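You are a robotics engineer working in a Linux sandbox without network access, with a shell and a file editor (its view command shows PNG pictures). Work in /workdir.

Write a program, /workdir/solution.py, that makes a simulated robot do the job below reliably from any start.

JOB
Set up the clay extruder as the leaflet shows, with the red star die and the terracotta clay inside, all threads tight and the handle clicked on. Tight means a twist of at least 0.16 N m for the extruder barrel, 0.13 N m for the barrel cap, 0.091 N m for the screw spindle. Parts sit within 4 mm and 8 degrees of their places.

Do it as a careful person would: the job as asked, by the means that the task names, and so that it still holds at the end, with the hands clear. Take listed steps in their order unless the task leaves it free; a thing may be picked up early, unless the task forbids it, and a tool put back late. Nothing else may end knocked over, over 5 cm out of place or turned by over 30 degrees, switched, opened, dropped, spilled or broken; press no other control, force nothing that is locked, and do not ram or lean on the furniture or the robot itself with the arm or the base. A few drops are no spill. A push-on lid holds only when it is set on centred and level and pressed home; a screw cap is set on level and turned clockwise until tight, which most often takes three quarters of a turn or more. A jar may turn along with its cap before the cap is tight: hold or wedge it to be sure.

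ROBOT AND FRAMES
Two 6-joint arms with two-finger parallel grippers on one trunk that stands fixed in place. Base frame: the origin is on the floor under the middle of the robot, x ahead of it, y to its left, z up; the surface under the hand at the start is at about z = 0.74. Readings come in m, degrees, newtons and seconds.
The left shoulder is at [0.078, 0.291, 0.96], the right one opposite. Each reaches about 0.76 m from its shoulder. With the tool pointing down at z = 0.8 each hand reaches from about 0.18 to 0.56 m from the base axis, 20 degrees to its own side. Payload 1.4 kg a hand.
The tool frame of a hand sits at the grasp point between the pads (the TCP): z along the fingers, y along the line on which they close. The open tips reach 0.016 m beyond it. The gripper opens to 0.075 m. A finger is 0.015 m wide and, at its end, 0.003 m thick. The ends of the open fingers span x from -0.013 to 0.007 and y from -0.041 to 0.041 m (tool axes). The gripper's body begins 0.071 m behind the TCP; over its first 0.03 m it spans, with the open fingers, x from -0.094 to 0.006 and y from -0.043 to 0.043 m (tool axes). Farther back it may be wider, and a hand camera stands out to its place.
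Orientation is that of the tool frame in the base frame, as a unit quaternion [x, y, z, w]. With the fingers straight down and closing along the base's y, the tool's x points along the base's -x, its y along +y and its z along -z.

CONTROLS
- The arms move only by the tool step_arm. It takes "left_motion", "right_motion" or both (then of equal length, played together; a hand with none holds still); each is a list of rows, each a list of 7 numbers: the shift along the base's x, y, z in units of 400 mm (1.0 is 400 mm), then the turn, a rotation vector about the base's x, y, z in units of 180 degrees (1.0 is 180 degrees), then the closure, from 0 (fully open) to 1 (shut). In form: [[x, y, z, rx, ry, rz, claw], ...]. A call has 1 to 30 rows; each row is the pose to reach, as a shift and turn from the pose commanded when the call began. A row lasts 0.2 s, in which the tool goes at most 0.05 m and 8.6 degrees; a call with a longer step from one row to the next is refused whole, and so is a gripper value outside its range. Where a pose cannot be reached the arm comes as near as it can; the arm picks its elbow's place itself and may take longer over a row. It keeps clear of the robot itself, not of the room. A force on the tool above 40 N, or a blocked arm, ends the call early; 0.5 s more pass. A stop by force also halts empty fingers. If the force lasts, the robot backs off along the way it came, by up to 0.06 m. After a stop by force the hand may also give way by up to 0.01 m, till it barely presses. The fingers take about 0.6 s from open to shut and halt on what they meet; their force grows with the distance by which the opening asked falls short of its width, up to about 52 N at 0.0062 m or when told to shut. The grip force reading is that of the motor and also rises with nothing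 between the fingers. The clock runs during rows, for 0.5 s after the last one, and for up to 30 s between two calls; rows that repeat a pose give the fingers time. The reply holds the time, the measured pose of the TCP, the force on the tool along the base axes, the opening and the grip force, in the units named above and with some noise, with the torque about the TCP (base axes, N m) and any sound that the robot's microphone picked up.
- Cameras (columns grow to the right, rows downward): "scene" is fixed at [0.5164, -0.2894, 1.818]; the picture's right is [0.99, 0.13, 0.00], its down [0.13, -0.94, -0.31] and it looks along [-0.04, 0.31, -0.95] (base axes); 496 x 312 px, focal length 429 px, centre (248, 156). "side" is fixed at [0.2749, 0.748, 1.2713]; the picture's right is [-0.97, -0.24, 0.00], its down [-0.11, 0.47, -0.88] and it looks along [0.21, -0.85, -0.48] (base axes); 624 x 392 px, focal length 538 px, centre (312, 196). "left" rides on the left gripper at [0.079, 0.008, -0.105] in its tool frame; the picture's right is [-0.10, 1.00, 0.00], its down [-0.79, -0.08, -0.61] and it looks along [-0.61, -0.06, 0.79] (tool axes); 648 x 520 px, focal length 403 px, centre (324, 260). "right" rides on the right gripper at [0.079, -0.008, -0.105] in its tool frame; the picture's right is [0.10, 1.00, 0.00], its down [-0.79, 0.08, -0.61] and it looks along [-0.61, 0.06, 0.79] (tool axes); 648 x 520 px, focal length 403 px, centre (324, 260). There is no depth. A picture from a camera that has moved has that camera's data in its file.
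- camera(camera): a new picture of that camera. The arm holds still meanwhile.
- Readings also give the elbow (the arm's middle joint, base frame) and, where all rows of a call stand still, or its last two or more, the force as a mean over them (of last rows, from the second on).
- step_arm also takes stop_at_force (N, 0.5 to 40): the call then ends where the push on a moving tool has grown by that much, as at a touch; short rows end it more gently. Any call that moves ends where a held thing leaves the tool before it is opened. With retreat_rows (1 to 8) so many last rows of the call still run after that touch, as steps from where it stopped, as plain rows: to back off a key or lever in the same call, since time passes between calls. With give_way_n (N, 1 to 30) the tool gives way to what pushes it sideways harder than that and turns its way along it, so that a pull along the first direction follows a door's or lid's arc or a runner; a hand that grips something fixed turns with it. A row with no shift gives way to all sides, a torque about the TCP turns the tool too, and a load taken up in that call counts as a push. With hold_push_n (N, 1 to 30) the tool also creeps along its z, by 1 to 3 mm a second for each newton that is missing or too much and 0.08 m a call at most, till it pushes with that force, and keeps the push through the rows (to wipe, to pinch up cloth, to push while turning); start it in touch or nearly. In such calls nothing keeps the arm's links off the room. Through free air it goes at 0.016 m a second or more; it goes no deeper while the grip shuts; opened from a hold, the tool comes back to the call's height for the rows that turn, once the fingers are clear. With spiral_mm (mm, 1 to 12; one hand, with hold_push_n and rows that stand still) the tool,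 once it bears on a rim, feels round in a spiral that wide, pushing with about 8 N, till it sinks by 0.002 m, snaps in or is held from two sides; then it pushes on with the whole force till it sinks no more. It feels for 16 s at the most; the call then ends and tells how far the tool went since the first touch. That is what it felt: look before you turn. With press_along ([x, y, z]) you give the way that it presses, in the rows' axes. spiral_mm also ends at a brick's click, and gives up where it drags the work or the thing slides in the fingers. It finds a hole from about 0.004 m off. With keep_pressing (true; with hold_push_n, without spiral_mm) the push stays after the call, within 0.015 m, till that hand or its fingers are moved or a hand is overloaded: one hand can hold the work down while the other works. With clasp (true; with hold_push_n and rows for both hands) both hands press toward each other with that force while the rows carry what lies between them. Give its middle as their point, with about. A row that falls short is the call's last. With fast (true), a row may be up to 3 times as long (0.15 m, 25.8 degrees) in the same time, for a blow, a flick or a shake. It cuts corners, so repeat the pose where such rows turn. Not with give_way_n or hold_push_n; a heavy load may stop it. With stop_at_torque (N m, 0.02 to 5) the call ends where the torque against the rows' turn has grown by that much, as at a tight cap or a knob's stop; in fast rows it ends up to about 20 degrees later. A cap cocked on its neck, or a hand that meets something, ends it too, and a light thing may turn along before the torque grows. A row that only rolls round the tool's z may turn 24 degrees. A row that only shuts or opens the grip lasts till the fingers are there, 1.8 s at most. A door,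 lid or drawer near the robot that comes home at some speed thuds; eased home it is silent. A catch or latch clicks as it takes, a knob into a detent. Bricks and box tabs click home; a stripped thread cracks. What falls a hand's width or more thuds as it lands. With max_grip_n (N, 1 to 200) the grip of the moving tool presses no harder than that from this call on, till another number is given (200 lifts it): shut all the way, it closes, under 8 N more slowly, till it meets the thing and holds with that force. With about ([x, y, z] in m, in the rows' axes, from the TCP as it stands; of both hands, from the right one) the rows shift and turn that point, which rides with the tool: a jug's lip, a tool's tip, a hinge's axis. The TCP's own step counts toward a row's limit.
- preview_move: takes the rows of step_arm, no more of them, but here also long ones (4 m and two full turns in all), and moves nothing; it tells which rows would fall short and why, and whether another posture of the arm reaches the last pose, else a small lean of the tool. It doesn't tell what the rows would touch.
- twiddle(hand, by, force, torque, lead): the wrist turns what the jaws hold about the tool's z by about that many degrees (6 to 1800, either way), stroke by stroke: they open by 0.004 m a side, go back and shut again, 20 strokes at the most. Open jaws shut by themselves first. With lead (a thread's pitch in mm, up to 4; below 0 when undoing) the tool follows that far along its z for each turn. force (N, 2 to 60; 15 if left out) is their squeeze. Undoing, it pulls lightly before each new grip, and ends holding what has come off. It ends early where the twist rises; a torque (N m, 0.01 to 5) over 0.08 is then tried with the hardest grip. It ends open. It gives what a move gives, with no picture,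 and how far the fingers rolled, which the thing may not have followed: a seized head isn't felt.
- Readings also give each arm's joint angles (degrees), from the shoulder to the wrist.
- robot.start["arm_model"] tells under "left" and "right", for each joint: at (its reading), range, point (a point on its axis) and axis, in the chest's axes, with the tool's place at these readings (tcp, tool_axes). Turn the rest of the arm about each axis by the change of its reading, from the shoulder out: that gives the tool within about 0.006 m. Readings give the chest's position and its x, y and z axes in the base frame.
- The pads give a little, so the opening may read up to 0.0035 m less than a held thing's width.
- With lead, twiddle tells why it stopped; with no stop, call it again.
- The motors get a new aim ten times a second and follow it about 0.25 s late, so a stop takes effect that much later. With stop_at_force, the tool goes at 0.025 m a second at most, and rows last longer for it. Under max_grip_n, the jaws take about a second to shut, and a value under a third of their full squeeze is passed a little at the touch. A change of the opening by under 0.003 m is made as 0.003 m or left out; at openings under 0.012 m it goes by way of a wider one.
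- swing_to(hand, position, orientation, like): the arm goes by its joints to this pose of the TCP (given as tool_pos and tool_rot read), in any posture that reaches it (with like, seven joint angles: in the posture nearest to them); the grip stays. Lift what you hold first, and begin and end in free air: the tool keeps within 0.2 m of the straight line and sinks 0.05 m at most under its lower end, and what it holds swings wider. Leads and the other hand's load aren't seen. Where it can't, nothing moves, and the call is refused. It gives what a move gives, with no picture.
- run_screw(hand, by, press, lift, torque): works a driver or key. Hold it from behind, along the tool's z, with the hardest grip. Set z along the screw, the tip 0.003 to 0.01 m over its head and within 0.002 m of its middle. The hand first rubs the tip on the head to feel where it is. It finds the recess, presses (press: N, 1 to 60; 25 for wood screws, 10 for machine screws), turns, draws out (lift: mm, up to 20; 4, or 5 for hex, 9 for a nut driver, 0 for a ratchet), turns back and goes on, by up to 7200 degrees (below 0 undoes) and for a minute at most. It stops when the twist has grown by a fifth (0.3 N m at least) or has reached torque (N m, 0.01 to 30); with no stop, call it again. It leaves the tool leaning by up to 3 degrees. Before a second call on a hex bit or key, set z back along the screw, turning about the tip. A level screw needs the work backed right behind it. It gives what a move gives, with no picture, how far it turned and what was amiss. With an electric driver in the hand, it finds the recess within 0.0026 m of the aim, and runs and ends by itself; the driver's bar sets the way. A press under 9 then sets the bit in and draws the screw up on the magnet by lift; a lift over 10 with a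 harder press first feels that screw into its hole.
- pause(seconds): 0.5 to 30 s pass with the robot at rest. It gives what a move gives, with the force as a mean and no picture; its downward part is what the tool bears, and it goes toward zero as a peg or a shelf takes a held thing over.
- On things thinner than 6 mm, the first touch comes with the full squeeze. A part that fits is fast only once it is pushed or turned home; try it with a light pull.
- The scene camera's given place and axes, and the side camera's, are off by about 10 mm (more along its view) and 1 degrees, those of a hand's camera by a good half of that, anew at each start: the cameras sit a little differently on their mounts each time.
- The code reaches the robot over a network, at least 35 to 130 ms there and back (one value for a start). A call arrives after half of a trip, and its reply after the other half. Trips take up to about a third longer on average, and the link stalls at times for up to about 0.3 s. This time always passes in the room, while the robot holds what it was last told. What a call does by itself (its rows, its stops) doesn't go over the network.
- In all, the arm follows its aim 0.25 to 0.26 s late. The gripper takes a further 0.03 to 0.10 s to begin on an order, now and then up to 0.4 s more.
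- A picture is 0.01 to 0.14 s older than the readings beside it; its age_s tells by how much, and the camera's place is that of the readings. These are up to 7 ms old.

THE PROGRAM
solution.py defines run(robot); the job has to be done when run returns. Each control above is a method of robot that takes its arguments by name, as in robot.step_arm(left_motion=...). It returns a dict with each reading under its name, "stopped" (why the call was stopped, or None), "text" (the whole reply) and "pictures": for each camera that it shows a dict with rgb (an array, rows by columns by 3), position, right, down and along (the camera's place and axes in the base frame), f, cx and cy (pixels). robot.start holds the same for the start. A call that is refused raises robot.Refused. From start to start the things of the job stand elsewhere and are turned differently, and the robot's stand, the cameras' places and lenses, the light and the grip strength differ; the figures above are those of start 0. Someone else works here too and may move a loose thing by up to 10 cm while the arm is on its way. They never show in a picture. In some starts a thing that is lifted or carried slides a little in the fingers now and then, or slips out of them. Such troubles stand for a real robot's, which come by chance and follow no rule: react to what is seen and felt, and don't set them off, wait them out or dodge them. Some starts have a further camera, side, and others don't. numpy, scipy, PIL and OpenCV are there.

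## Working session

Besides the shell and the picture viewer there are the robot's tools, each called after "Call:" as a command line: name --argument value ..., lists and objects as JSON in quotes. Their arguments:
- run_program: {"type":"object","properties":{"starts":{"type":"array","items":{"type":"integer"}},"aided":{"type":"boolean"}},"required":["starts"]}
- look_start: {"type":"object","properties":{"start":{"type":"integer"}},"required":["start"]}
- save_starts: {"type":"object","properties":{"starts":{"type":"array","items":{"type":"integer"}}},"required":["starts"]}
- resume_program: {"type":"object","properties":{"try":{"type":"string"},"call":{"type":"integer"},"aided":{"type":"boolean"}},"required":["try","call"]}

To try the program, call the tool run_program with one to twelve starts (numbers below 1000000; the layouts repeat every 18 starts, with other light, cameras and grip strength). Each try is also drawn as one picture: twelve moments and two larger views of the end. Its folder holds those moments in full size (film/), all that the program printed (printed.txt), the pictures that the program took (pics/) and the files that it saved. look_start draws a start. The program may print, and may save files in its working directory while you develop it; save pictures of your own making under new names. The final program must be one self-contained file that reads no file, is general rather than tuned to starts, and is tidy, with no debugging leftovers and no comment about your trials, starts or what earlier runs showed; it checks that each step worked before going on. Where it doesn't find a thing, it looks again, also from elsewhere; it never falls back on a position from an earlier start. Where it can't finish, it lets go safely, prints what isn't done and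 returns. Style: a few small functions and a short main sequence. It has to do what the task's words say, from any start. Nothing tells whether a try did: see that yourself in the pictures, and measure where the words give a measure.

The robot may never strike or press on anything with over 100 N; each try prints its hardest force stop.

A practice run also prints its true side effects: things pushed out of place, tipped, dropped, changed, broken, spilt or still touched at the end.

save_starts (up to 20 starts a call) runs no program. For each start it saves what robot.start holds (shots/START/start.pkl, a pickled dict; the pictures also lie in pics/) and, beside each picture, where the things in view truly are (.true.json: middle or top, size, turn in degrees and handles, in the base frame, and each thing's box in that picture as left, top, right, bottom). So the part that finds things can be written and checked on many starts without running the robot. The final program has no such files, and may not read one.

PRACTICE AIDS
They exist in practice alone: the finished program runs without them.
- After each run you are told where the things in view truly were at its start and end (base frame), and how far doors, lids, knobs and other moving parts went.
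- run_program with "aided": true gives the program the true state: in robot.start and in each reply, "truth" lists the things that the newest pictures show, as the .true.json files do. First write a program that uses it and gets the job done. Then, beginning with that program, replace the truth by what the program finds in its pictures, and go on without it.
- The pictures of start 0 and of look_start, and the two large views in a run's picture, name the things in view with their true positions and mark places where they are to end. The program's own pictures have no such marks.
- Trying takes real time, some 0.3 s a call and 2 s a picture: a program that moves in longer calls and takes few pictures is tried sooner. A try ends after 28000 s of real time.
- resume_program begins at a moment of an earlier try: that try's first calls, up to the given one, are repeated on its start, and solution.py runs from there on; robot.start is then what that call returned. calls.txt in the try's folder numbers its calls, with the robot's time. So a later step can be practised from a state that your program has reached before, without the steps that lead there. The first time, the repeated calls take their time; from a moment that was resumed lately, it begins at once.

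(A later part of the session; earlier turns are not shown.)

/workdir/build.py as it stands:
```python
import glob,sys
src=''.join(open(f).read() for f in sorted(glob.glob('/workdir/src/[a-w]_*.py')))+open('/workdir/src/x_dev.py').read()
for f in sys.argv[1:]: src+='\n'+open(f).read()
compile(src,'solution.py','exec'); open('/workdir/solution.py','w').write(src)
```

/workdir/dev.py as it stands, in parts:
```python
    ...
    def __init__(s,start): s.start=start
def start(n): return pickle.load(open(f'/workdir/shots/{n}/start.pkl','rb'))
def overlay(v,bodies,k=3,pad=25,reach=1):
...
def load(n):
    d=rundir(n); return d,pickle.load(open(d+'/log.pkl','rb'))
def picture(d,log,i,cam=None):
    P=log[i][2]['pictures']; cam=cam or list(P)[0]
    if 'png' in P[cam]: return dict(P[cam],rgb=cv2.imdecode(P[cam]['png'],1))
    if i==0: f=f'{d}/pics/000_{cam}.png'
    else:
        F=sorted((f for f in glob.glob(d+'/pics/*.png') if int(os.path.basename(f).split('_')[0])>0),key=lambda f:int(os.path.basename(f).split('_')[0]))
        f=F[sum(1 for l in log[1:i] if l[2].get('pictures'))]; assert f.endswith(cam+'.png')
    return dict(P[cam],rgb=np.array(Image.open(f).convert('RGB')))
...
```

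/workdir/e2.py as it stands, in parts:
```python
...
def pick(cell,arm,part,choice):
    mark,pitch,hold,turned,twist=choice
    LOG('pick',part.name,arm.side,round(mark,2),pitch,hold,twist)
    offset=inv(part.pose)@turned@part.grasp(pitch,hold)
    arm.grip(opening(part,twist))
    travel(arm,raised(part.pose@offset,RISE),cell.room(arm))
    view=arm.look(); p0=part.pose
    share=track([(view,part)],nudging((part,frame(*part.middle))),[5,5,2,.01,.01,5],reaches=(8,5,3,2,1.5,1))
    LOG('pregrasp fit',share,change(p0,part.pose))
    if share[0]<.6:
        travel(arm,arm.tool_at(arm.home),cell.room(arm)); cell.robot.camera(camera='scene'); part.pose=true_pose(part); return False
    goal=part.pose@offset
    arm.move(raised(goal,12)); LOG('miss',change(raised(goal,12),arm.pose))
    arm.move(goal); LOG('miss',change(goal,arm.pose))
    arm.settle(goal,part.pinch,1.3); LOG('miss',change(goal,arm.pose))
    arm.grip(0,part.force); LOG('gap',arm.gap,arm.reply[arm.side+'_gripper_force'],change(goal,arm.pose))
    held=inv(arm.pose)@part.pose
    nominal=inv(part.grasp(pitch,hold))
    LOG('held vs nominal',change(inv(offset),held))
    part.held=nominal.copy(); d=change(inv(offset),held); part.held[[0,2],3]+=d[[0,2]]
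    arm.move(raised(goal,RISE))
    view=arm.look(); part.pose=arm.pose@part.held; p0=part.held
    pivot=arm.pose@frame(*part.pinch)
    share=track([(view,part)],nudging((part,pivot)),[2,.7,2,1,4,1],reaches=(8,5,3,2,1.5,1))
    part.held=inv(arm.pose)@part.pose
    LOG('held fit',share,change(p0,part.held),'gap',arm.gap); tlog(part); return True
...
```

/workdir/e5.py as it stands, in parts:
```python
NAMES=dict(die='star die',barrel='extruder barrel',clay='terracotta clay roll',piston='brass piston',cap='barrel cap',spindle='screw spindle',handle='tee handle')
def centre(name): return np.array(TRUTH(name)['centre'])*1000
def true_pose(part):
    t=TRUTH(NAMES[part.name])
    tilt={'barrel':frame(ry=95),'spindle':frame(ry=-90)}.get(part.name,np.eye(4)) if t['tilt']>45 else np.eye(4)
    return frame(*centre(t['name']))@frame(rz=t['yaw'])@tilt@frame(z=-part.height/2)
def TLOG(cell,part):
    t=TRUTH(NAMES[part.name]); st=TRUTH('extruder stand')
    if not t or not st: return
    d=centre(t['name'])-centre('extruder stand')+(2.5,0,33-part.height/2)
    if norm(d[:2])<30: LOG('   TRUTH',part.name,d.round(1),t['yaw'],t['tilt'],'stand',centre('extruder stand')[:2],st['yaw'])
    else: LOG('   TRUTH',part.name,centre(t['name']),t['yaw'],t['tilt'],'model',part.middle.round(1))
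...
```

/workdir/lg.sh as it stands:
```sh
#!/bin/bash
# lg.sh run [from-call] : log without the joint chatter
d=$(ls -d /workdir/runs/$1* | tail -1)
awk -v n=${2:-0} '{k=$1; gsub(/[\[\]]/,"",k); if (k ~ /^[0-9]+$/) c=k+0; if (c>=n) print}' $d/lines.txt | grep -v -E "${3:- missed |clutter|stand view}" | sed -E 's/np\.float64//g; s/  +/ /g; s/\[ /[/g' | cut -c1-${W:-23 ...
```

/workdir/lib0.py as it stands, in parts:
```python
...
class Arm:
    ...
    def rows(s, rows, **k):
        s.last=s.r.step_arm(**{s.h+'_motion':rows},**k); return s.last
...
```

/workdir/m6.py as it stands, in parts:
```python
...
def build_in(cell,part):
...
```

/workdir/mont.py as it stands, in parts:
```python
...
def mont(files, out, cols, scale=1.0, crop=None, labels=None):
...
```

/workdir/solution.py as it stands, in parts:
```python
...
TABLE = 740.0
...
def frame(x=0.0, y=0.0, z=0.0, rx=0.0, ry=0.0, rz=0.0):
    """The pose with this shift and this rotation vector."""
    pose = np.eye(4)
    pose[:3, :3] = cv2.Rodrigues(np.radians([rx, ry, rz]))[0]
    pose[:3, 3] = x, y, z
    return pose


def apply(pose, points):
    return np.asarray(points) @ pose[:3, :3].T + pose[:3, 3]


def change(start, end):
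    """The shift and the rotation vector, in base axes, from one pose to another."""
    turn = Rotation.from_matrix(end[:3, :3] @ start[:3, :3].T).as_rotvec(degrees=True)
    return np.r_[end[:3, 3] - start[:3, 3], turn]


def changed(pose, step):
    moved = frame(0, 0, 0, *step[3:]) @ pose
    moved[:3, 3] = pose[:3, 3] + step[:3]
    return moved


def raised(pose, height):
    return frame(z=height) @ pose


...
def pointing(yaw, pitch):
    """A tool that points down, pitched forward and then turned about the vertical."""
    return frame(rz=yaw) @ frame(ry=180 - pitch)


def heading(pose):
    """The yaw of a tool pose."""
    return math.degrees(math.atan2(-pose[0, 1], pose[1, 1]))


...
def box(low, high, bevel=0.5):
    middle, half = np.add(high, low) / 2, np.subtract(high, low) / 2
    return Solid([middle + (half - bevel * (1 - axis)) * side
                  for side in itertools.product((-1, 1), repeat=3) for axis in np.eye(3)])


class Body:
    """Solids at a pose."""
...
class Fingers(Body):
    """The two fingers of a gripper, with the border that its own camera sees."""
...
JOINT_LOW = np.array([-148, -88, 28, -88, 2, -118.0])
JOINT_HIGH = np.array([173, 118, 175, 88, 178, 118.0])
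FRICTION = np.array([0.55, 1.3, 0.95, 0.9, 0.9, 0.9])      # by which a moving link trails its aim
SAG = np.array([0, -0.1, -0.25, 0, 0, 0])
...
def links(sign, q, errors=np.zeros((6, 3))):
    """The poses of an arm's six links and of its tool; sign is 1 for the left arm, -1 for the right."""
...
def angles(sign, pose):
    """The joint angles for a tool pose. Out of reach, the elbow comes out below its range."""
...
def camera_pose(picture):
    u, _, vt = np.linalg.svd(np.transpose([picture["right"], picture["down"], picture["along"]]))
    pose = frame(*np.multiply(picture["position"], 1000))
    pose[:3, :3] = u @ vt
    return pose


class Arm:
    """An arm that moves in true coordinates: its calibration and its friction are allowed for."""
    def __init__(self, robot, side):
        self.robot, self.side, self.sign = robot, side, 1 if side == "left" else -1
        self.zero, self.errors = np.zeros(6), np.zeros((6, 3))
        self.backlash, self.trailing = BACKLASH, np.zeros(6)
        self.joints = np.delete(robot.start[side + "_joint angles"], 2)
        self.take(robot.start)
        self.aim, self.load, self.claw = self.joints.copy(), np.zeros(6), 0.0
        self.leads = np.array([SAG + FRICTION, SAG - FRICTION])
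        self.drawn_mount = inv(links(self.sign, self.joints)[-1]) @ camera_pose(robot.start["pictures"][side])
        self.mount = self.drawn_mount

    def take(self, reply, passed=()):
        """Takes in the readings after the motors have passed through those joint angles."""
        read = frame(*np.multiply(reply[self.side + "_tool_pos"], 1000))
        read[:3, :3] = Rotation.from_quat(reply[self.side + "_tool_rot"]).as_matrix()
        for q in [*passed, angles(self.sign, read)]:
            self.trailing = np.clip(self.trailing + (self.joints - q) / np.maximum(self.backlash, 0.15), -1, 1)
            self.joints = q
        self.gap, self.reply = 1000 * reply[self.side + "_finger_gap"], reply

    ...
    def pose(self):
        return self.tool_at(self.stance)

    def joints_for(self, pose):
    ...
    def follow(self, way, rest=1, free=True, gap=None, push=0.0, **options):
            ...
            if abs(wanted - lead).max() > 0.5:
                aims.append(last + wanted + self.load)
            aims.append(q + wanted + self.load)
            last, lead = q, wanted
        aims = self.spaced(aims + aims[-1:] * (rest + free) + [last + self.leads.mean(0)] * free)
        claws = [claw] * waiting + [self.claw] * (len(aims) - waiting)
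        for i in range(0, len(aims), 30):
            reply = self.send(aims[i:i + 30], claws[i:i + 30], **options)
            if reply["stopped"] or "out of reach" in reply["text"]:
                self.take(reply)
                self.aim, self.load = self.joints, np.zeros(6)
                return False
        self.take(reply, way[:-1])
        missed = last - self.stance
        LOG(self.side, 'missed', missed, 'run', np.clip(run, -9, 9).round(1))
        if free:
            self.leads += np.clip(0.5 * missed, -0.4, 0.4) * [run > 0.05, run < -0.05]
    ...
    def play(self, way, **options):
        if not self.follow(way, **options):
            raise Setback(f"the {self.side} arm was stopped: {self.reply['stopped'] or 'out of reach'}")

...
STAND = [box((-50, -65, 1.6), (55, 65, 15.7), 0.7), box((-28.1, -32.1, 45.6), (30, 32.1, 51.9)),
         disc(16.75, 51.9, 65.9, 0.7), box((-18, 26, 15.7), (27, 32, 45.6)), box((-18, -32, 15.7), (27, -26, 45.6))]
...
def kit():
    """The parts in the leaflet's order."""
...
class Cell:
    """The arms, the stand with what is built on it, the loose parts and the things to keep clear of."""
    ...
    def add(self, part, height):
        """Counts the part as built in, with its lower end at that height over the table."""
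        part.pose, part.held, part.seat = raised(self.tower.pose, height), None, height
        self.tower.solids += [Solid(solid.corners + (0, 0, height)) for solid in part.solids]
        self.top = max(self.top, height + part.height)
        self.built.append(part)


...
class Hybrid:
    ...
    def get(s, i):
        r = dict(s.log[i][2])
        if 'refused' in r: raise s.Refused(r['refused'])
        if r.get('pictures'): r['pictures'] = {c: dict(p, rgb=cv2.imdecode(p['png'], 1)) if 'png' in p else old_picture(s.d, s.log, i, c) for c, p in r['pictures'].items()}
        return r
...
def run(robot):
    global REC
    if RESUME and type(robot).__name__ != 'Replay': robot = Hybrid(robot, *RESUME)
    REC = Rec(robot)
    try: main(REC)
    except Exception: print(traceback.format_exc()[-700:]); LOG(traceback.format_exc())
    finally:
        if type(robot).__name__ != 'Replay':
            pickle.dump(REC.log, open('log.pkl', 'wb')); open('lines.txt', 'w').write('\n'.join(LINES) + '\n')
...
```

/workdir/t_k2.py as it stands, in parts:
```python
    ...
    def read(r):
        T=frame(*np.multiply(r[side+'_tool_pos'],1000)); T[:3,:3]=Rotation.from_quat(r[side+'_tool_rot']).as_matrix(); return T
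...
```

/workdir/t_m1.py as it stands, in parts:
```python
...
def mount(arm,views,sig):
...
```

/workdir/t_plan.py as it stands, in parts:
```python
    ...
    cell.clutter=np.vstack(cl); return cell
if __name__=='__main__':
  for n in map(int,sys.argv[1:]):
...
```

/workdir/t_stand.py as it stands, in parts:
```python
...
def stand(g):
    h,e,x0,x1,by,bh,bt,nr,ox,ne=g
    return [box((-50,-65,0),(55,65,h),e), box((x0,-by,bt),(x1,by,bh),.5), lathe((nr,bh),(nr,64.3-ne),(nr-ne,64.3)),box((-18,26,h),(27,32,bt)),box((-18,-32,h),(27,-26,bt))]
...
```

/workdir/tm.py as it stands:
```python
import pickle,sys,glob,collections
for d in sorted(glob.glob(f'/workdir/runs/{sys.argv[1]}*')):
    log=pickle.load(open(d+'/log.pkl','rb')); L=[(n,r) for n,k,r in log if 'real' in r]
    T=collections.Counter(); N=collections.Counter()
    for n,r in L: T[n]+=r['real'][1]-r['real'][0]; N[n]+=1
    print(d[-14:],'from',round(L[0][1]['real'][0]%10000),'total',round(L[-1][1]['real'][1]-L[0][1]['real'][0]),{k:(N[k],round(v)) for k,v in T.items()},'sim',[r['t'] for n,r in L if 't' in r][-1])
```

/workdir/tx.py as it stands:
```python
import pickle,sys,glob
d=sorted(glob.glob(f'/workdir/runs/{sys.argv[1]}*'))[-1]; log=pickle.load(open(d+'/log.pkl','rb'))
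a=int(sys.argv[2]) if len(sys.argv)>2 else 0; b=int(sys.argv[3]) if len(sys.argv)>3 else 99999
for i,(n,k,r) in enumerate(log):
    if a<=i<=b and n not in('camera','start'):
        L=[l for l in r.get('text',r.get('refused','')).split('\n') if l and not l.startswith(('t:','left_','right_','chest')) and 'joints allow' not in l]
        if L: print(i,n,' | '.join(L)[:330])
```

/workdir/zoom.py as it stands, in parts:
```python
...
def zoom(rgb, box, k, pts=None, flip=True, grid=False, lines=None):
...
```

```bash
cd /workdir; cat > sim.py <<'E'
"""crude stand-in robot for catching program errors: python3 sim.py layout [files]"""
import sys,pickle,json,glob,os,numpy as np,cv2,time
G={'__name__':'sol'}; exec(compile(open(os.environ.get('SOL','/workdir/solution.py')).read(),'solution.py','exec'),G); globals().update({k:v for k,v in G.items() if not k.startswith('__')})
NAMES=dict(die='star die',barrel='extruder barrel',clay='terracotta clay roll',piston='brass piston',cap='barrel cap',spindle='screw spindle',handle='tee handle')
STANDS={**{k:(510,50) for k in(0,4,16)},1:(560,50),7:(560,50),2:(510,250),15:(510,250),**{k:(510,150) for k in(3,10,11,12,13,14)},5:(460,300),8:(460,300),6:(510,100),17:(510,100),9:(560,100)}
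COL=dict(die=(130,30,25),barrel=(120,122,118),clay=(150,70,35),piston=(120,95,35),cap=(45,45,42),spindle=(125,125,120),handle=(190,145,30))
ARMS={}; _i=Arm.__init__
def init(s,robot,side): _i(s,robot,side); ARMS[side]=s
Arm.__init__=init
class Sim:
    class Refused(Exception): pass
    def __init__(s,n):
        st=pickle.load(open(f'/workdir/shots/{n}/start.pkl','rb')); s.T={}; s.st=st; s.t=0; s.calls=0; s.pics=0
        for f in glob.glob(f'/workdir/shots/{n}/pics/*.true.json'): s.T.update({t['name']:t for t in json.load(open(f))['things']})
        s.stand=Body(STAND,frame(*STANDS[n%18],TABLE)); s.parts=kit(); s.turn={}
        for p in s.parts:
            t=s.T[NAMES[p.name]]; p.pose=frame(*np.array(t['centre'])*1000,rz=t['yaw'])@{'barrel':frame(ry=95),'spindle':frame(ry=-90)}.get(p.name,np.eye(4))@frame(z=-p.height/2)
        s.other=[(Body([box(-np.array(t['size'])*500,np.array(t['size'])*500)],frame(*np.array(t['centre'])*1000,rz=t['yaw'])),(170,130,85) if 'block' in k else (30,60,130)) for k,t in s.T.items() if k not in NAMES.values() and 'extruder' not in k]
        s.q={a:np.delete(st[a+'_joint angles'],2) for a in('left','right')}; s.sg=dict(left=1,right=-1)
        s.cmd={a:links(s.sg[a],s.q[a])[-1] for a in s.q}; s.gap=dict(left=75,right=75); s.held={}; s.mz=0
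        s.mount={a:inv(s.cmd[a])@camera_pose(st['pictures'][a]) for a in s.q}
        s.start=dict(s.reply(),pictures={c:s.shot(c) for c in st['pictures']})
    def tool(s,a): return links(s.sg[a],s.q[a])[-1]
    def truth(s):
        T=dict(s.T)
        for p in s.parts:
            up=p.pose[2,2]>.7; v=p.pose[:3,0] if up else p.pose[:3,2]*(1 if p.name=='barrel' else -1)
            T[NAMES[p.name]]=dict(name=NAMES[p.name],centre=list(p.middle/1000),yaw=round(math.degrees(math.atan2(v[1],v[0]))),tilt=0 if up else 90,size=s.T[NAMES[p.name]]['size'])
        T['extruder stand']=dict(name='extruder stand',centre=list((s.stand.pose[:3,3]+(2.5,0,33))/1000),yaw=-90,tilt=0,size=[.13,.105,.066]); return list(T.values())
    def reply(s,text='',stopped=None):
        r=dict(t=round(s.t,1),text=text,stopped=stopped,truth=s.truth())
        for a in s.q:
            P=s.tool(a); r.update({a+'_tool_pos':list(P[:3,3]/1000),a+'_tool_rot':list(Rotation.from_matrix(P[:3,:3]).as_quat()),a+'_force':[0,0,0],a+'_moment':[0,0,s.mz],a+'_finger_gap':s.gap[a]/1000,a+'_gripper_force':0,a+'_joint angles':list(np.insert(s.q[a],2,0))})
        return r
    def shot(s,c):
        p=dict(s.st['pictures'][c]); h,w=p['rgb'].shape[:2]; P=s.tool(c)@s.mount[c] if c in s.q else camera_pose(p)
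        im=np.zeros((h*2,w*2,3),np.uint8); im[:]=(62,92,72); I=inv(P); S=[]
        bodies=[(s.stand,(150,145,125))]+[(q,COL[q.name]) for q in s.parts]+s.other+[(Fingers(s.tool(a),s.gap[a]),(30,28,25)) for a in s.q]
        for b,col in bodies:
            for k,so in enumerate(b.solids):
                v=apply(I@b.pose,so.corners)
                if v[:,2].min()>10: S.append((np.linalg.norm(v.mean(0)),v,np.array(col)*(1-.13*(k%3))))
        for _,v,col in sorted(S,key=lambda x:-x[0]):
            u=((v[:,:2]/v[:,2:]*p['f']+(p['cx'],p['cy']))*2-.5)*16
            cv2.fillConvexPoly(im,cv2.convexHull(np.clip(u,-1e6,1e6).astype(np.int32)),col.tolist(),cv2.LINE_8,4)
        p.update(rgb=cv2.resize(im,(w,h),interpolation=cv2.INTER_AREA),position=list(P[:3,3]/1000),right=list(P[:3,0]),down=list(P[:3,1]),along=list(P[:3,2])); return p
    def camera(s,camera): s.pics+=1; return dict(pictures={camera:s.shot(camera)},truth=s.truth())
    def pause(s,seconds): s.t+=seconds; return s.reply()
    def swing_to(s,hand,**k): s.cmd[hand]=s.tool(hand); return s.reply()
    def step_arm(s,left_motion=None,right_motion=None,**o):
        a='left' if left_motion else 'right'; rows=left_motion or right_motion; c0=s.cmd[a]; last=np.zeros(6); s.calls+=1; text=''
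        assert 0<len(rows)<=30; json.dumps([rows,o]); s.t+=.6+.2*len(rows); load=ARMS[a].load if a in ARMS else 0; q0=s.q[a]; h0=heading(s.tool(a))
        for row in rows:
            d=np.array(row[:6])*[400,400,400,180,180,180]
            if norm((d-last)[:3])>50 or norm(change(frame(*last),frame(*d))[3:])>8.6 or not 0<=row[6]<=1: raise s.Refused('step')
            last=d; s.cmd[a]=changed(c0,d); q=angles(s.sg[a],s.cmd[a]); gap=75*(1-row[6])
            if a in s.held and gap>s.gap[a]+1:
                p,_=s.held.pop(a); s.t+=.5
                if norm(p.pose[:2,3]-s.stand.pose[:2,3])<8:
                    p.pose=frame(*s.stand.pose[:3,3]+(0,0,max(p.seat,p.landing-s.turn.get(p.name,0)/180) if p.thread else p.seat),rz=heading(p.pose))
                else: p.pose=raised(p.pose,TABLE-apply(p.pose,np.vstack([x.corners for x in p.solids]))[:,2].min())
            if a not in s.held:
                if gap<1 and s.gap[a]>1:
                    s.t+=1; h0=heading(s.tool(a))
                    for p in s.parts:
                        if norm(apply(p.pose,p.points)-apply(s.tool(a),(0,0,9)),axis=1).min()<3 and p.name not in('die','clay','piston')[:3*(norm(p.pose[:2,3]-s.stand.pose[:2,3])<8)]: s.held[a]=(p,inv(s.tool(a))@p.pose); gap=p.width-1
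                s.gap[a]=gap
            on=a in s.held and np.any(load)
            if not on or row is rows[-1]: s.q[a]=np.clip(s.q[a],q-load-SAG-FRICTION,q-load-SAG+FRICTION)
            if (s.q[a]<JOINT_LOW-3).any() or (s.q[a]>JOINT_HIGH+3).any(): text='out of reach'
            if a in s.held: s.held[a][0].pose=s.tool(a)@s.held[a][1]
        s.mz=0
        if a in s.held and norm(s.held[a][0].pose[:2,3]-s.stand.pose[:2,3])<8 and np.any(load):
            p=s.held[a][0]; s.turn[p.name]=s.turn.get(p.name,0)+h0-heading(s.tool(a)); s.mz=.15+.5*(s.turn[p.name]>180*(p.landing-p.seat))
            if p.name=='handle' and norm(load)>4: text='You hear a click.'
        return s.reply(text)
if __name__=='__main__':
    os.makedirs('/tmp/sim',exist_ok=True); os.chdir('/tmp/sim'); t0=time.time(); r=Sim(int(sys.argv[1])); G['run'](r)
    os.system(f'cp lines.txt lines{sys.argv[1]}.txt')
    print('layout',sys.argv[1],'calls',r.calls,'pics',r.pics,'sim',round(r.t),'real',round(time.time()-t0),[(p.name[:3],*(p.pose[:3,3]-r.stand.pose[:3,3]).round().astype(int).tolist()) for p in r.parts])
E
sed '/^def main/,$d' m6.py > /tmp/m.py; cat >> /tmp/m.py <<'E'
def main(robot):
    cell=Cell(robot); c=centre('extruder stand'); cell.tower.pose=frame(c[0]-2.5,c[1],TABLE)
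    for a in (cell.left,cell.right): a.home=a.joints_for(frame(270,400*a.sign,980)@pointing(10*a.sign,0)); a.play([a.home])
    for p in cell.parts: p.pose=true_pose(p)
    for p in cell.parts[:4]: cell.add(p,p.seat)
    for p in cell.parts[4:]: build_in(cell,p)
E
python3 build.py e5.py /tmp/m.py; python3 sim.py 8; grep -v -E "missed|settle |back|probe|CHECK" /tmp/sim/lines.txt | cut -c1-200 | head -70
```

```text
layout 8 calls 218 pics 59 sim 726 real 98 [('die', 169, -23, 0), ('bar', -155, 59, 23), ('cla', -114, 174, 0), ('pis', 16, 154, 0), ('cap', 0, 0, 142), ('spi', 0, 0, 135), ('han', 0, 0, 202)]
[2] PICK cap left 0.99 25 0 t 1.8
[4] confirm 1.0 [2 0] 0.89
[4]   pregrasp [ 0.1  0.8  0.9  0.  -0.  -0. ]
[6]   miss [-0.1 -0.3  0.1  0.  -0.  -0. ]
[9] in hand 1.0 1 [-0.   0.2  0.3 -0.  -0.1 -0. ] gap 37.8
[9]    TRUTH cap [448.18  72.9  796.54] 119 0 model [448.   73.7 796.3]
[13] gauge [1.   0.4  0.97 0.57] held [-0. -0.  0.  0. -0. -0.] tower [-0.4 -0.8  1.2 -0.1] rel [  0.4   0.5 172.8  -0.    0.   34.9]
[13]    TRUTH cap [  0.4   0.4 173.4] -175 0 stand [462.5 300. ] -90
[16] gauge [1.   0.41 0.96 0.6 ] held [ 0.  0. -0. -0.  0. -0.] tower [-0.   0.6 -0.   0.1] rel [  0.   -0.8 160.1   0.    0.   35. ]
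[16]    TRUTH cap [ -0.   -0.8 160.6] -175 0 stand [462.5 300. ] -90
[17]   settled [  0.8  -0.1 158.3  -0.2   0.1  37.1]
[18]   sunk [ -1.4   0.  146.    1.7  -0.   37.1] [0, 0, 0]
[19]   landed [  0.   -0.1 147.9  -0.    0.   35.1] [0, 0, 0]
[21] gauge [1.   0.44 0.96 0.62] held [ 0. -0. -0.  0.  0. -0.] tower [-0.1 -0.2 -0.7  0.1] rel [  0.1   0.1 148.7   0.    0.1  35.1]
[21]    TRUTH cap [ -0.    0.2 149. ] -175 0 stand [462.5 300. ] -90
[22] first [  0.4  -0.1 149.1  -0.    0.  -35. ] [0, 0, 0] [0, 0, 0.15]
[25] measure [1.   0.44 1.   0.61] tower [ 0.4  0.4  0.5 -0.1] part [ -0.1  -0.1 147.1  -0.1  -0.1   0. ]
[25]    TRUTH cap [  0.    0.  147.6] 115 0 stand [462.5 300. ] -90
[29] stroke t 49.1 -50.0 [-0.  -0.1 -0. ] gap 37.8 F [0, 0, 0] Mz 0.15  z 147.6 15 0 stand [462.5 300. ] -90
[32] stroke t 61.0 -50.0 [-0.  -0.1 -0. ] gap 37.8 F [0, 0, 0] Mz 0.15  z 147.1 -85 0 stand [462.5 300. ] -90
[35] stroke t 72.9 -50.0 [-0.  -0.1 -0. ] gap 37.8 F [0, 0, 0] Mz 0.15  z 146.5 175 0 stand [462.5 300. ] -90
[38] stroke t 84.8 -50.0 [-0.  -0.1 -0. ] gap 37.8 F [0, 0, 0] Mz 0.15  z 145.9 75 0 stand [462.5 300. ] -90
[41] measure [1.   0.03 0.97 0.61] tower [-0.2  0.1 -0.3 -0. ] part [  0.2  -0.  145.   -0.1  -0.1  -0. ]
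[41]    TRUTH cap [  0.    0.  145.4] 75 0 stand [462.5 300. ] -90
[44] stroke t 97.7 -50.0 [-0.  -0.1 -0. ] gap 37.8 F [0, 0, 0] Mz 0.15  z 145.4 -25 0 stand [462.5 300. ] -90
[47] stroke t 109.6 -50.0 [-0.  -0.1 -0. ] gap 37.8 F [0, 0, 0] Mz 0.15  z 144.8 -125 0 stand [462.5 300. ] -90
[50] stroke t 121.5 -50.0 [-0.  -0.1 -0. ] gap 37.8 F [0, 0, 0] Mz 0.15  z 144.3 135 0 stand [462.5 300. ] -90
[53] stroke t 133.4 -50.0 [-0.  -0.1 -0. ] gap 37.8 F [0, 0, 0] Mz 0.15  z 143.7 35 0 stand [462.5 300. ] -90
[56] measure [1.   0.07 0.97 0.62] tower [ 0.3  0.2  0.1 -0. ] part [ -0.1  -0.2 142.7  -0.   -0.1  -0. ]
[56]    TRUTH cap [  0.    0.  143.2] 35 0 stand [462.5 300. ] -90
[59] stroke t 146.3 -50.0 [-0.  -0.1 -0. ] gap 37.8 F [0, 0, 0] Mz 0.15  z 143.2 -65 0 stand [462.5 300. ] -90
[62] stroke t 158.2 -50.0 [-0.  -0.1 -0. ] gap 37.8 F [0, 0, 0] Mz 0.15  z 142.6 -165 0 stand [462.5 300. ] -90
[65] stroke t 170.1 -50.0 [-0.  -0.1 -0. ] gap 37.8 F [0, 0, 0] Mz 0.65  z 142.0 96 0 stand [462.5 300. ] -90
[71] measure [1.   0.   1.   0.62] tower [-0.6 -0.4 -0.3 -0. ] part [  0.1   0.1 141.4   0.    0.    0. ]
[71]    TRUTH cap [  0.   0. 142.] 92 0 stand [462.5 300. ] -90
[71] PICK spindle left 0.78 120 0 t 182.3
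[74] confirm 1.0 [2 0] 0.72
[74]   pregrasp [-0.9  0.6  0.9 -0.   0.   0.1]
[76]   miss [-0.1 -0.5 -0.  -0.   0.  -0.1]
[79] in hand 0.96 1 [-0.5  0.3 -0.  -0.   0.3 -0. ] gap 25.0
[79]    TRUTH spindle [588.23 166.94 799.09] -178 90 model [587.5 167.6 799. ]
[83]   laid [ 0. -0. -1. -0. -0.  0.] [0, 0, 0]
[86] confirm 1.0 [0 0] 0.72
[86]    TRUTH spindle [380.49 119.74 753.03] -180 90 model [379.6 120.2 753.4]
[86] PICK spindle left 0.95 75 0 t 207.8
[88] confirm 1.0 [-2  2] 0.81
[88]   pregrasp [ 0.8 -0.7  0.4  0.   0.  -0. ]
[90]   miss [ 0.1  0.3 -0.   0.  -0.   0. ]
[93] in hand 0.99 1 [ 0.  -0.2 -0.1 -0.   0.2  0.1] gap 25.0
[93]    TRUTH spindle [380.72 119.65 798.96] -180 90 model [380.4 119.4 798.8]
[97] gauge [0.99 0.   1.   0.71] held [-0.  0.  0.  0. -0.  0.] tower [ 0.1 -0.8  0.6 -0. ] rel [ -0.1   0.7 185.4  -0.    0.   35. ]
[97]    TRUTH spindle [ -0.4   0.5 186.1] -145 0 stand [462.5 300. ] -90
[100] gauge [0.99 1.   1.   0.71] held [-0. -0.  0.  0. -0.  0.] tower [-0.1  0.8  0.  -0. ] rel [  0.1  -1.  172.   -0.    0.   35. ]
[100]    TRUTH spindle [ -0.2  -1.2 172.7] -145 0 stand [462.5 300. ] -90
[101]   settled [  0.5  -0.4 170.   -0.8   0.9  36.4]
[102]   sunk [ -1.5   0.3 156.8   1.2   0.2  36.4] [0, 0, 0]
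[103]   landed [  0.1  -0.  155.3  -0.    0.   35. ] [0, 0, 0]
[105] gauge [0.99 1.   1.   0.71] held [ 0.2  0.  -0.1  0.  -0.3 -0. ] tower [ 0.1 -0.5 -0.3  0. ] rel [ -0.2   0.4 155.4  -0.3  -0.1  35. ]
[105]    TRUTH spindle [ -0.2   0.4 156.3] -145 0 stand [462.5 300. ] -90
[106] first [ -0.   -0.  155.4   0.    0.  -35. ] [0, 0, 0] [0, 0, 0.15]
[109] measure [1.   1.   1.   0.71] tower [0.1 0.6 0.2 0. ] part [ -0.2   0.2 153.7   0.1   0.1  -0. ]
[109]    TRUTH spindle [  0.    0.  154.6] 145 0 stand [462.5 300. ] -90
[113] stroke t 252.1 -50.0 [-0. -0. -0.] gap 25.0 F [0, 0, 0] Mz 0.15  z 154.6 45 0 stand [462.5 300. ] -90
[116] stroke t 264.0 -50.0 [-0. -0. -0.] gap 25.0 F [0, 0, 0] Mz 0.15  z 154.0 -55 0 stand [462.5 300. ] -90
[119] stroke t 275.9 -50.0 [-0. -0. -0.] gap 25.0 F [0, 0, 0] Mz 0.15  z 153.5 -155 0 stand [462.5 300. ] -90
[122] stroke t 287.8 -50.0 [-0. -0. -0.] gap 25.0 F [0, 0, 0] Mz 0.15  z 152.9 105 0 stand [462.5 300. ] -90
[125] measure [1.   0.97 1.   0.71] tower [0.  0.2 0.1 0. ] part [ -0.2   0.3 151.5   0.1   0.1  -0. ]
[125]    TRUTH spindle [  0.    0.  152.4] 105 0 stand [462.5 300. ] -90
[128] stroke t 300.7 -50.0 [-0. -0. -0.] gap 25.0 F [0, 0, 0] Mz 0.15  z 152.4 5 0 stand [462.5 300. ] -90
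[131] stroke t 312.6 -50.0 [-0. -0. -0.] gap 25.0 F [0, 0, 0] Mz 0.15  z 151.8 -95 0 stand [462.5 300. ] -90
```

```bash
cd /workdir; python3 build.py e5.py m6.py
```

```text
(no output)
```

Call:
resume_program --try "019_start8" --call 289 --aided true

```text
start 8: the program ran to its end; ended at 832 s after 93 calls; force stops 0; side effects: none; picture: runs/022_start8/film.png
truly, at the start (base frame, m): star die middle [0.629, 0.277, 0.746], turned -128.0 degrees; terracotta clay roll middle [0.346, 0.474, 0.765], turned 73.0 degrees; brass piston middle [0.476, 0.454, 0.751], turned -164.0 degrees; extruder barrel middle [0.286, 0.316, 0.759], turned -114.0 degrees; barrel cap middle [0.448, 0.073, 0.751], turned 119.0 degrees; screw spindle middle [0.588, 0.167, 0.753], turned -178.0 degrees; tee handle middle [0.615, 0.101, 0.752], turned 150.0 degrees; stamper channel middle [0.43, -0.291, 0.762], turned -86.0 degrees; stamper cradle middle [0.445, -0.5, 0.755], turned -90.0 degrees; letter a block middle [0.505, -0.32, 0.754], turned 86.0 degrees; letter e block middle [0.505, -0.26, 0.754], turned -90.0 degrees; square die middle [0.425, 0.48, 0.746], turned -70.0 degrees; extruder stand middle [0.462, 0.3, 0.773], turned -90.0 degrees; strap die middle [0.425, 0.54, 0.746], turned -70.0 degrees; spindle block middle [0.5, 0.175, 0.755], turned -90.0 degrees
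truly, at the end (base frame, m): brass piston middle [0.461, 0.3, 0.876], turned -95.0 degrees; extruder barrel middle [0.461, 0.301, 0.844], turned -147.0 degrees; barrel cap middle [0.461, 0.301, 0.893], turned -175.0 degrees; screw spindle middle [0.381, 0.128, 0.754], turned 90.0 degrees; tee handle middle [0.615, 0.101, 0.752], turned 150.0 degrees; spindle block middle [0.5, 0.175, 0.755], turned -90.0 degrees; extruder stand middle [0.463, 0.301, 0.773], turned -91.0 degrees; stamper channel middle [0.43, -0.291, 0.762], turned -86.0 degrees; stamper cradle middle [0.445, -0.5, 0.755], turned -90.0 degrees; letter a block middle [0.505, -0.32, 0.754], turned 86.0 degrees; square die middle [0.425, 0.48, 0.746], turned -70.0 degrees; letter e block middle [0.505, -0.26, 0.754], turned -90.0 degrees; extruder leaflet middle [0.791, 0.292, 0.873], turned -85.0 degrees; strap die middle [0.425, 0.54, 0.746], turned -70.0 degrees
Traceback (most recent call last):
  File "solution.py", line 1135, in run
    try: main(REC)
         ~~~~^^^^^
  File "solution.py", line 1199, in main
    build_in(cell,spindle)
    ~~~~~~~~^^^^^^^^^^^^^^
  File "solution.py", line 1181, in build_in
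    L=cell.left; pitch=fetch(cell,part)
                       ~~~~~^^^^^^^^^^^
  File "solution.py", line 927, in fetch
    pick(cell, cell.left, part, grasp)
    ~~~~^^^^^^^^^^^^^^^^^^^^^^^^^^^^^^
  File "solution.py", line 875, in pick
    raise Setback(f"the {part.name} is not where it was")
<run_path>.Setback: the spindle is not where it was
```

```bash
cd /workdir; W=200 ./lg.sh 022 0 'settle |missed|CHECKP|  back'; python3 tx.py 022; python3 tm.py 022
```

```text
[2] PICK cap left 0.99 25 0 t 591.0
[5] confirm 0.97 [-12 10] 0.43
[5] pregrasp [1.7 -7.1 0.3 -0. -0. 1.1]
[8] miss [-0.3 0. 1.4 0.3 0.3 -0.1]
[11] in hand 1.0 1 [-0.7 -0.2 0.5 0.3 -1.2 -0.1] gap 37.9
[11] TRUTH cap [448. 73. 791.] 119.0 0 model [449.9 66.1 792.9]
[15] gauge [0.97 0.83 0.87 0.85] held [0.3 0.1 -0.1 0.1 0.1 -0.1] tower [-0.5 2.3 1. -0.2] rel [-0.1 -0.8 172.5 0.4 0.2 35.5]
[15] TRUTH cap [0.5 -1. 173. ] -175.0 1 stand [463. 301.] -91.0
[18] gauge [0.96 0.82 0.8 0.83] held [0.1 0.1 0.2 0. -0.1 0. ] tower [-0.2 0.2 0.2 0.2] rel [-0.4 0. 157.6 -0.2 -0.1 34.9]
[18] TRUTH cap [-0.5 0. 159. ] -176.0 0 stand [463. 301.] -91.0
[21] settled [1.5 0.4 158. -0.8 0.3 35.8]
[22] sunk [-0.5 0.1 145.7 1. 0.2 35.8] [-5.1, 0.4, 0.1]
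[23] landed [0.1 -1.1 147.6 0.1 -0.1 35. ] [8.8, -1.0, 1.5]
[25] gauge [0.98 0.8 0.9 0.84] held [-0.4 -0. 0. 0.3 -0.6 -0.2] tower [0.6 -0.7 0.5 -0. ] rel [-0.1 -0.2 147.3 -0.6 -0.1 35. ]
[25] TRUTH cap [0.5 0. 148. ] -176.0 0 stand [463. 301.] -91.0
[26] first [-0. -0.8 145.1 0.3 0.1 -34.4] [-7.7, -2.3, 1.2] [0.05, 0.14, 0.12]
[29] measure [0.94 0.87 1. 0.84] tower [0.4 -1.2 0. 0.2] part [-0.2 0.2 146.7 -0.2 -0.2 -0. ]
[29] TRUTH cap [0.5 0. 148. ] 114.0 0 stand [463. 301.] -91.0
[33] probe t 656.0 46.4 [-1.5 1.3 -1.7] gap 37.7 F [3.2, -2.3, 7.5] Mz 0.16 z 148.0 110.0 0 stand [463. 301.] -91.0
[34] stroke t 659.8 -49.2 [-0.8 1. -3. ] gap 37.7 F [-7.3, -3.4, 8.5] Mz 0.1 z 147.0 15.0 0 stand [463. 301.] -91.0
[36] probe t 667.4 46.1 [-1.3 2. -2.7] gap 37.6 F [3.6, -2.6, 6.5] Mz 0.16 z 147.0 11.0 0 stand [463. 301.] -91.0
[37] stroke t 671.2 -49.6 [-0.8 1. -3.9] gap 37.6 F [-6.6, -4.5, 6.2] Mz 0.09 z 146.0 -85.0 0 stand [463. 301.] -91.0
[39] probe t 679.0 46.6 [-2. 0.9 -2. ] gap 37.2 F [3.6, -2.0, 7.7] Mz 0.14 z 146.0 -89.0 0 stand [463. 301.] -91.0
[40] stroke t 683.1 -50.2 [-1.4 1.4 -3.3] gap 37.2 F [-9.1, -4.5, 7.6] Mz 0.14 z 146.0 174.0 0 stand [463. 301.] -91.0
[42] probe t 690.4 45.7 [-1.5 2. -0.8] gap 37.9 F [3.1, -2.9, 8.0] Mz 0.13 z 146.0 169.0 0 stand [463. 301.] -91.0
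[43] stroke t 694.4 -49.7 [-0.8 1.1 -2.3] gap 37.9 F [-7.3, -3.5, 7.6] Mz 0.14 z 145.0 74.0 0 stand [463. 301.] -91.0
[46] measure [0.89 0.99 0.97 0.84] tower [-1. 0.3 1.2 -0.3] part [-0.1 0.1 144. -0.8 -0.6 -0. ]
[46] TRUTH cap [0.5 0. 145. ] 74.0 0 stand [463. 301.] -91.0
[48] probe t 703.9 46.0 [-1.2 0.6 -2.4] gap 37.7 F [3.8, -2.4, 6.9] Mz 0.14 z 145.0 70.0 0 stand [463. 301.] -91.0
[49] stroke t 707.7 -49.9 [-0.7 1.6 -3.6] gap 37.7 F [-7.5, -3.2, 6.6] Mz 0.08 z 145.0 -26.0 0 stand [463. 301.] -91.0
[51] probe t 715.1 45.9 [-1.2 1. -0.4] gap 37.1 F [4.4, -3.1, 7.2] Mz 0.15 z 145.0 -30.0 0 stand [463. 301.] -91.0
[52] stroke t 718.9 -50.0 [-0.7 1.7 -1.9] gap 36.9 F [-6.9, -3.9, 8.9] Mz 0.12 z 144.0 -126.0 0 stand [463. 301.] -91.0
[54] probe t 726.5 46.1 [-0.7 1.3 -1.7] gap 37.6 F [3.6, -2.6, 5.7] Mz 0.13 z 144.0 -130.0 0 stand [463. 301.] -91.0
[55] stroke t 730.4 -49.3 [-0.1 1.2 -3.4] gap 37.7 F [-5.6, -4.6, 7.9] Mz 0.09 z 144.0 135.0 0 stand [463. 301.] -91.0
[57] probe t 737.8 46.0 [-0.6 1.3 -1.3] gap 37.7 F [3.7, -2.6, 7.6] Mz 0.15 z 144.0 130.0 0 stand [463. 301.] -91.0
[58] stroke t 741.8 -50.0 [-0.1 1.2 -2.6] gap 37.7 F [-6.5, -2.7, 6.6] Mz 0.07 z 143.0 34.0 0 stand [463. 301.] -91.0
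[61] measure [0.98 0.96 0.97 0.86] tower [0.4 -0.6 -0.2 -0. ] part [-0.1 -0.1 142. -0.2 -0.3 -0. ]
[61] TRUTH cap [0.5 0. 143. ] 34.0 0 stand [463. 301.] -91.0
[63] probe t 751.5 46.1 [-1.5 1.4 -1.3] gap 37.7 F [2.2, -3.0, 7.9] Mz 0.16 z 143.0 30.0 0 stand [463. 301.] -91.0
[64] stroke t 755.3 -49.6 [-1.2 2.3 -2.8] gap 37.7 F [-7.5, -4.3, 7.2] Mz 0.12 z 143.0 -66.0 0 stand [463. 301.] -91.0
[66] probe t 762.7 46.2 [-0.9 1.9 -0.4] gap 37.7 F [3.2, -3.0, 7.5] Mz 0.13 z 143.0 -70.0 0 stand [463. 301.] -91.0
[67] stroke t 766.7 -49.0 [-0.4 1.5 -2.1] gap 37.7 F [-8.0, -4.0, 7.9] Mz 0.32 z 142.0 -165.0 0 stand [463. 301.] -91.0
[69] probe t 774.1 46.1 [-2.2 0.5 -1.1] gap 37.6 F [3.2, -4.5, 6.9] Mz 0.35 z 142.0 -169.0 0 stand [463. 301.] -91.0
[70] probe t 775.3 42.7 [-2.4 0.8 -0.9] gap 37.6 F [3.0, -3.9, 8.5] Mz 0.4 z 142.0 -172.0 0 stand [463. 301.] -91.0
[71] probe t 776.5 39.4 [-2.6 1.3 -1. ] gap 37.6 F [2.5, -4.9, 9.5] Mz 0.79 z 142.0 -175.0 0 stand [463. 301.] -91.0
[75] measure [1. 1. 1. 0.84] tower [-0.5 1.2 0.3 -0.1] part [0.1 0.2 141.4 0. -0.2 -0. ]
[75] TRUTH cap [0.5 0. 142. ] -175.0 0 stand [463. 301.] -91.0
[75] PICK spindle left 0.78 120 0 t 780.2
[78] confirm 0.64 [-10 14] 0.37
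[78] pregrasp [6.6 -3.9 1.1 -0. -0. 0.5]
[81] miss [0.6 0.2 -1.3 -0.1 -0.1 -0.2]
[84] in hand 0.75 8 [0.6 -0.8 1.3 -0.3 -0.8 -0.3] gap 25.8
[84] TRUTH spindle [582. 168. 787.] 16.0 92 model [588.7 163.8 788.6]
[88] laid [0.9 -1.7 -1.3 -0.3 -0. -0.1] [1.0, -0.3, 7.5]
[91] confirm 0.71 [8 6] 0.33
[91] TRUTH spindle [381. 128. 754.] 90.0 90 model [383.6 122.7 753.6]
[91] PICK spindle left 0.95 75 0 t 824.3
[93] confirm 0.53 [-4 -8] 0.44
[93] Traceback (most recent call last):
 File "solution.py", line 1135, in run
 try: main(REC)
 ~~~~^^^^^
 File "solution.py", line 1199, in main
 build_in(cell,spindle)
 ~~~~~~~~^^^^^^^^^^^^^^
 File "solution.py", line 1181, in build_in
 L=cell.left; pitch=fetch(cell,part)
 ~~~~~^^^^^^^^^^^
 File "solution.py", line 927, in fetch
 pick(cell, cell.left, part, grasp)
 ~~~~^^^^^^^^^^^^^^^^^^^^^^^^^^^^^^
 File "solution.py", line 875, in pick
 raise Setback(f"the {part.name} is not where it was")
<run_path>.Setback: the spindle is not where it was

uns/022_start8 from 3375 total 387 {'pause': (1, 1), 'swing_to': (1, 1), 'step_arm': (71, 324), 'camera': (20, 20)} sim 832.2
```

```bash
cd /workdir; cat rp.py show.py; cat zoom.py mont.py | head -40; ls runs/022_start8/pics | tail -8
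```

```text
import dev,sys
from dev import *
G=dev.__dict__
exec(open(sys.argv[1]).read(),G)
if len(sys.argv)>3: exec(open(sys.argv[3]).read(),G)
try: G['run'](Replay(sys.argv[2]))
except Done as e: print('done',e)
LOUD=False; IMS=[]; LABS=[]
ot=track
def track(pairs,*a,**k):
    r=ot(pairs,*a,**k)
    if REC.n in WANT:
        vs={}
        for v,b in pairs: vs.setdefault(id(v),(v,[]))[1].append(b)
        for v,bs in vs.values():
            u=v.pixels(np.vstack([s.corners for s in bs[0].solids]),bs[0].pose); c=(u.min(0)+u.max(0))/2; h=max(np.ptp(u,axis=0).max()/2+12,45)
            pts=[]
            for b in bs:
                e=v.edges(b,1); p=v.pixels(e[0],b.pose); ok=(abs(v.misses(b,e))<1)&(e[3]>.2); pts+=[(p[ok],(255,255,0)),(p[~ok],(255,0,0))]
            IMS.append(zoom(v.rgb,(*(c-h),*(c+h)),190/h,pts,flip=v.arm is not None)); LABS.append(f'{REC.n} {np.round(r,2)}')
    if REC.n>=max(WANT): mont(IMS,'/workdir/v/a.png',4,labels=LABS); raise Done('shown')
    return r
WANT=[int(x) for x in os.environ['WANT'].split(',')]
RESUME=None
import numpy as np, cv2, pickle
from PIL import Image
def zoom(rgb, box, k, pts=None, flip=True, grid=False, lines=None):
    x0,y0,x1,y1=[int(v) for v in box]
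    pad=200; im=cv2.copyMakeBorder(np.ascontiguousarray(rgb),pad,pad,pad,pad,cv2.BORDER_CONSTANT)
    im=cv2.resize(im[y0+pad:y1+pad,x0+pad:x1+pad],None,fx=k,fy=k,interpolation=cv2.INTER_CUBIC)
    for P,col in (pts or []):
        for u,v in P:
            if np.isfinite(u) and np.isfinite(v) and abs(u)<5000 and abs(v)<5000:
                cv2.circle(im,(int(round((u-x0+.5)*k-.5)),int(round((v-y0+.5)*k-.5))),1,col,-1)
    if flip: im=np.ascontiguousarray(im[::-1,::-1])
    if grid:
        H,W=im.shape[:2]
        for u in range((x0//20+1)*20,x1,20):
            X=int((u-x0+.5)*k); X=W-1-X if flip else X
            cv2.line(im,(X,0),(X,8),(255,255,0)); cv2.putText(im,str(u),(X-10,20),0,0.35,(255,255,0))
        for v in range((y0//20+1)*20,y1,20):
            Y=int((v-y0+.5)*k); Y=H-1-Y if flip else Y
            cv2.line(im,(0,Y),(8,Y),(255,255,0)); cv2.putText(im,str(v),(10,Y+4),0,0.35,(255,255,0))
    return im
import sys, numpy as np
from PIL import Image, ImageDraw
def mont(files, out, cols, scale=1.0, crop=None, labels=None):
    ims=[Image.open(f).convert('RGB') if isinstance(f,str) else Image.fromarray(f) for f in files]
    if crop: ims=[i.crop(crop) for i in ims]
    ims=[i.resize((int(i.width*scale),int(i.height*scale)),Image.LANCZOS) for i in ims]
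    w=max(i.width for i in ims);h=max(i.height for i in ims)
    rows=(len(ims)+cols-1)//cols
    M=Image.new('RGB',(w*cols,h*rows))
    d=ImageDraw.Draw(M)
    for k,i in enumerate(ims):
        M.paste(i,((k%cols)*w,(k//cols)*h))
        lab = labels[k] if labels else (files[k][-30:] if isinstance(files[k],str) else str(k))
        d.text(((k%cols)*w+3,(k//cols)*h+3),lab,fill=(255,255,0))
    M.save(out)
416_left.json
416_left.png
422_left.json
422_left.png
430_left.json
430_left.png
432_left.json
432_left.png
```

```bash
cd /workdir; cat > pv.py <<'E'
# pv.py run call:x0,y0,x1,y1 ... : crops of logged pictures
from dev import *
d,log=load(sys.argv[1]); ims=[]; labs=[]
for a in sys.argv[2:]:
    i,_,b=a.partition(':'); p=picture(d,log,int(i)); b=[int(x) for x in b.split(',')] if b else (0,0,*p['rgb'].shape[1::-1])
    ims.append(zoom(p['rgb'],b,620/max(b[2]-b[0],b[3]-b[1]),flip=False,grid=True)); labs.append(i)
mont(ims,'v/a.png',2,labels=labs)
E
sed -i "s/if int(os.path.basename(f).split('_')\[0\])>0)/if int(os.path.basename(f).split('_')[0])>0)/" dev.py
python3 - <<'E'
s=open('/workdir/dev.py').read()
s=s.replace("f=F[sum(1 for l in log[1:i] if l[2].get('pictures'))]","f=F[-sum(1 for l in log[i:] if l[2].get('pictures'))]")
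open('/workdir/dev.py','w').write(s)
E
python3 pv.py 022 78:170,130,470,400 84:170,130,470,400 91:170,130,470,400 93:170,130,470,400
```

```text
(no output)
```

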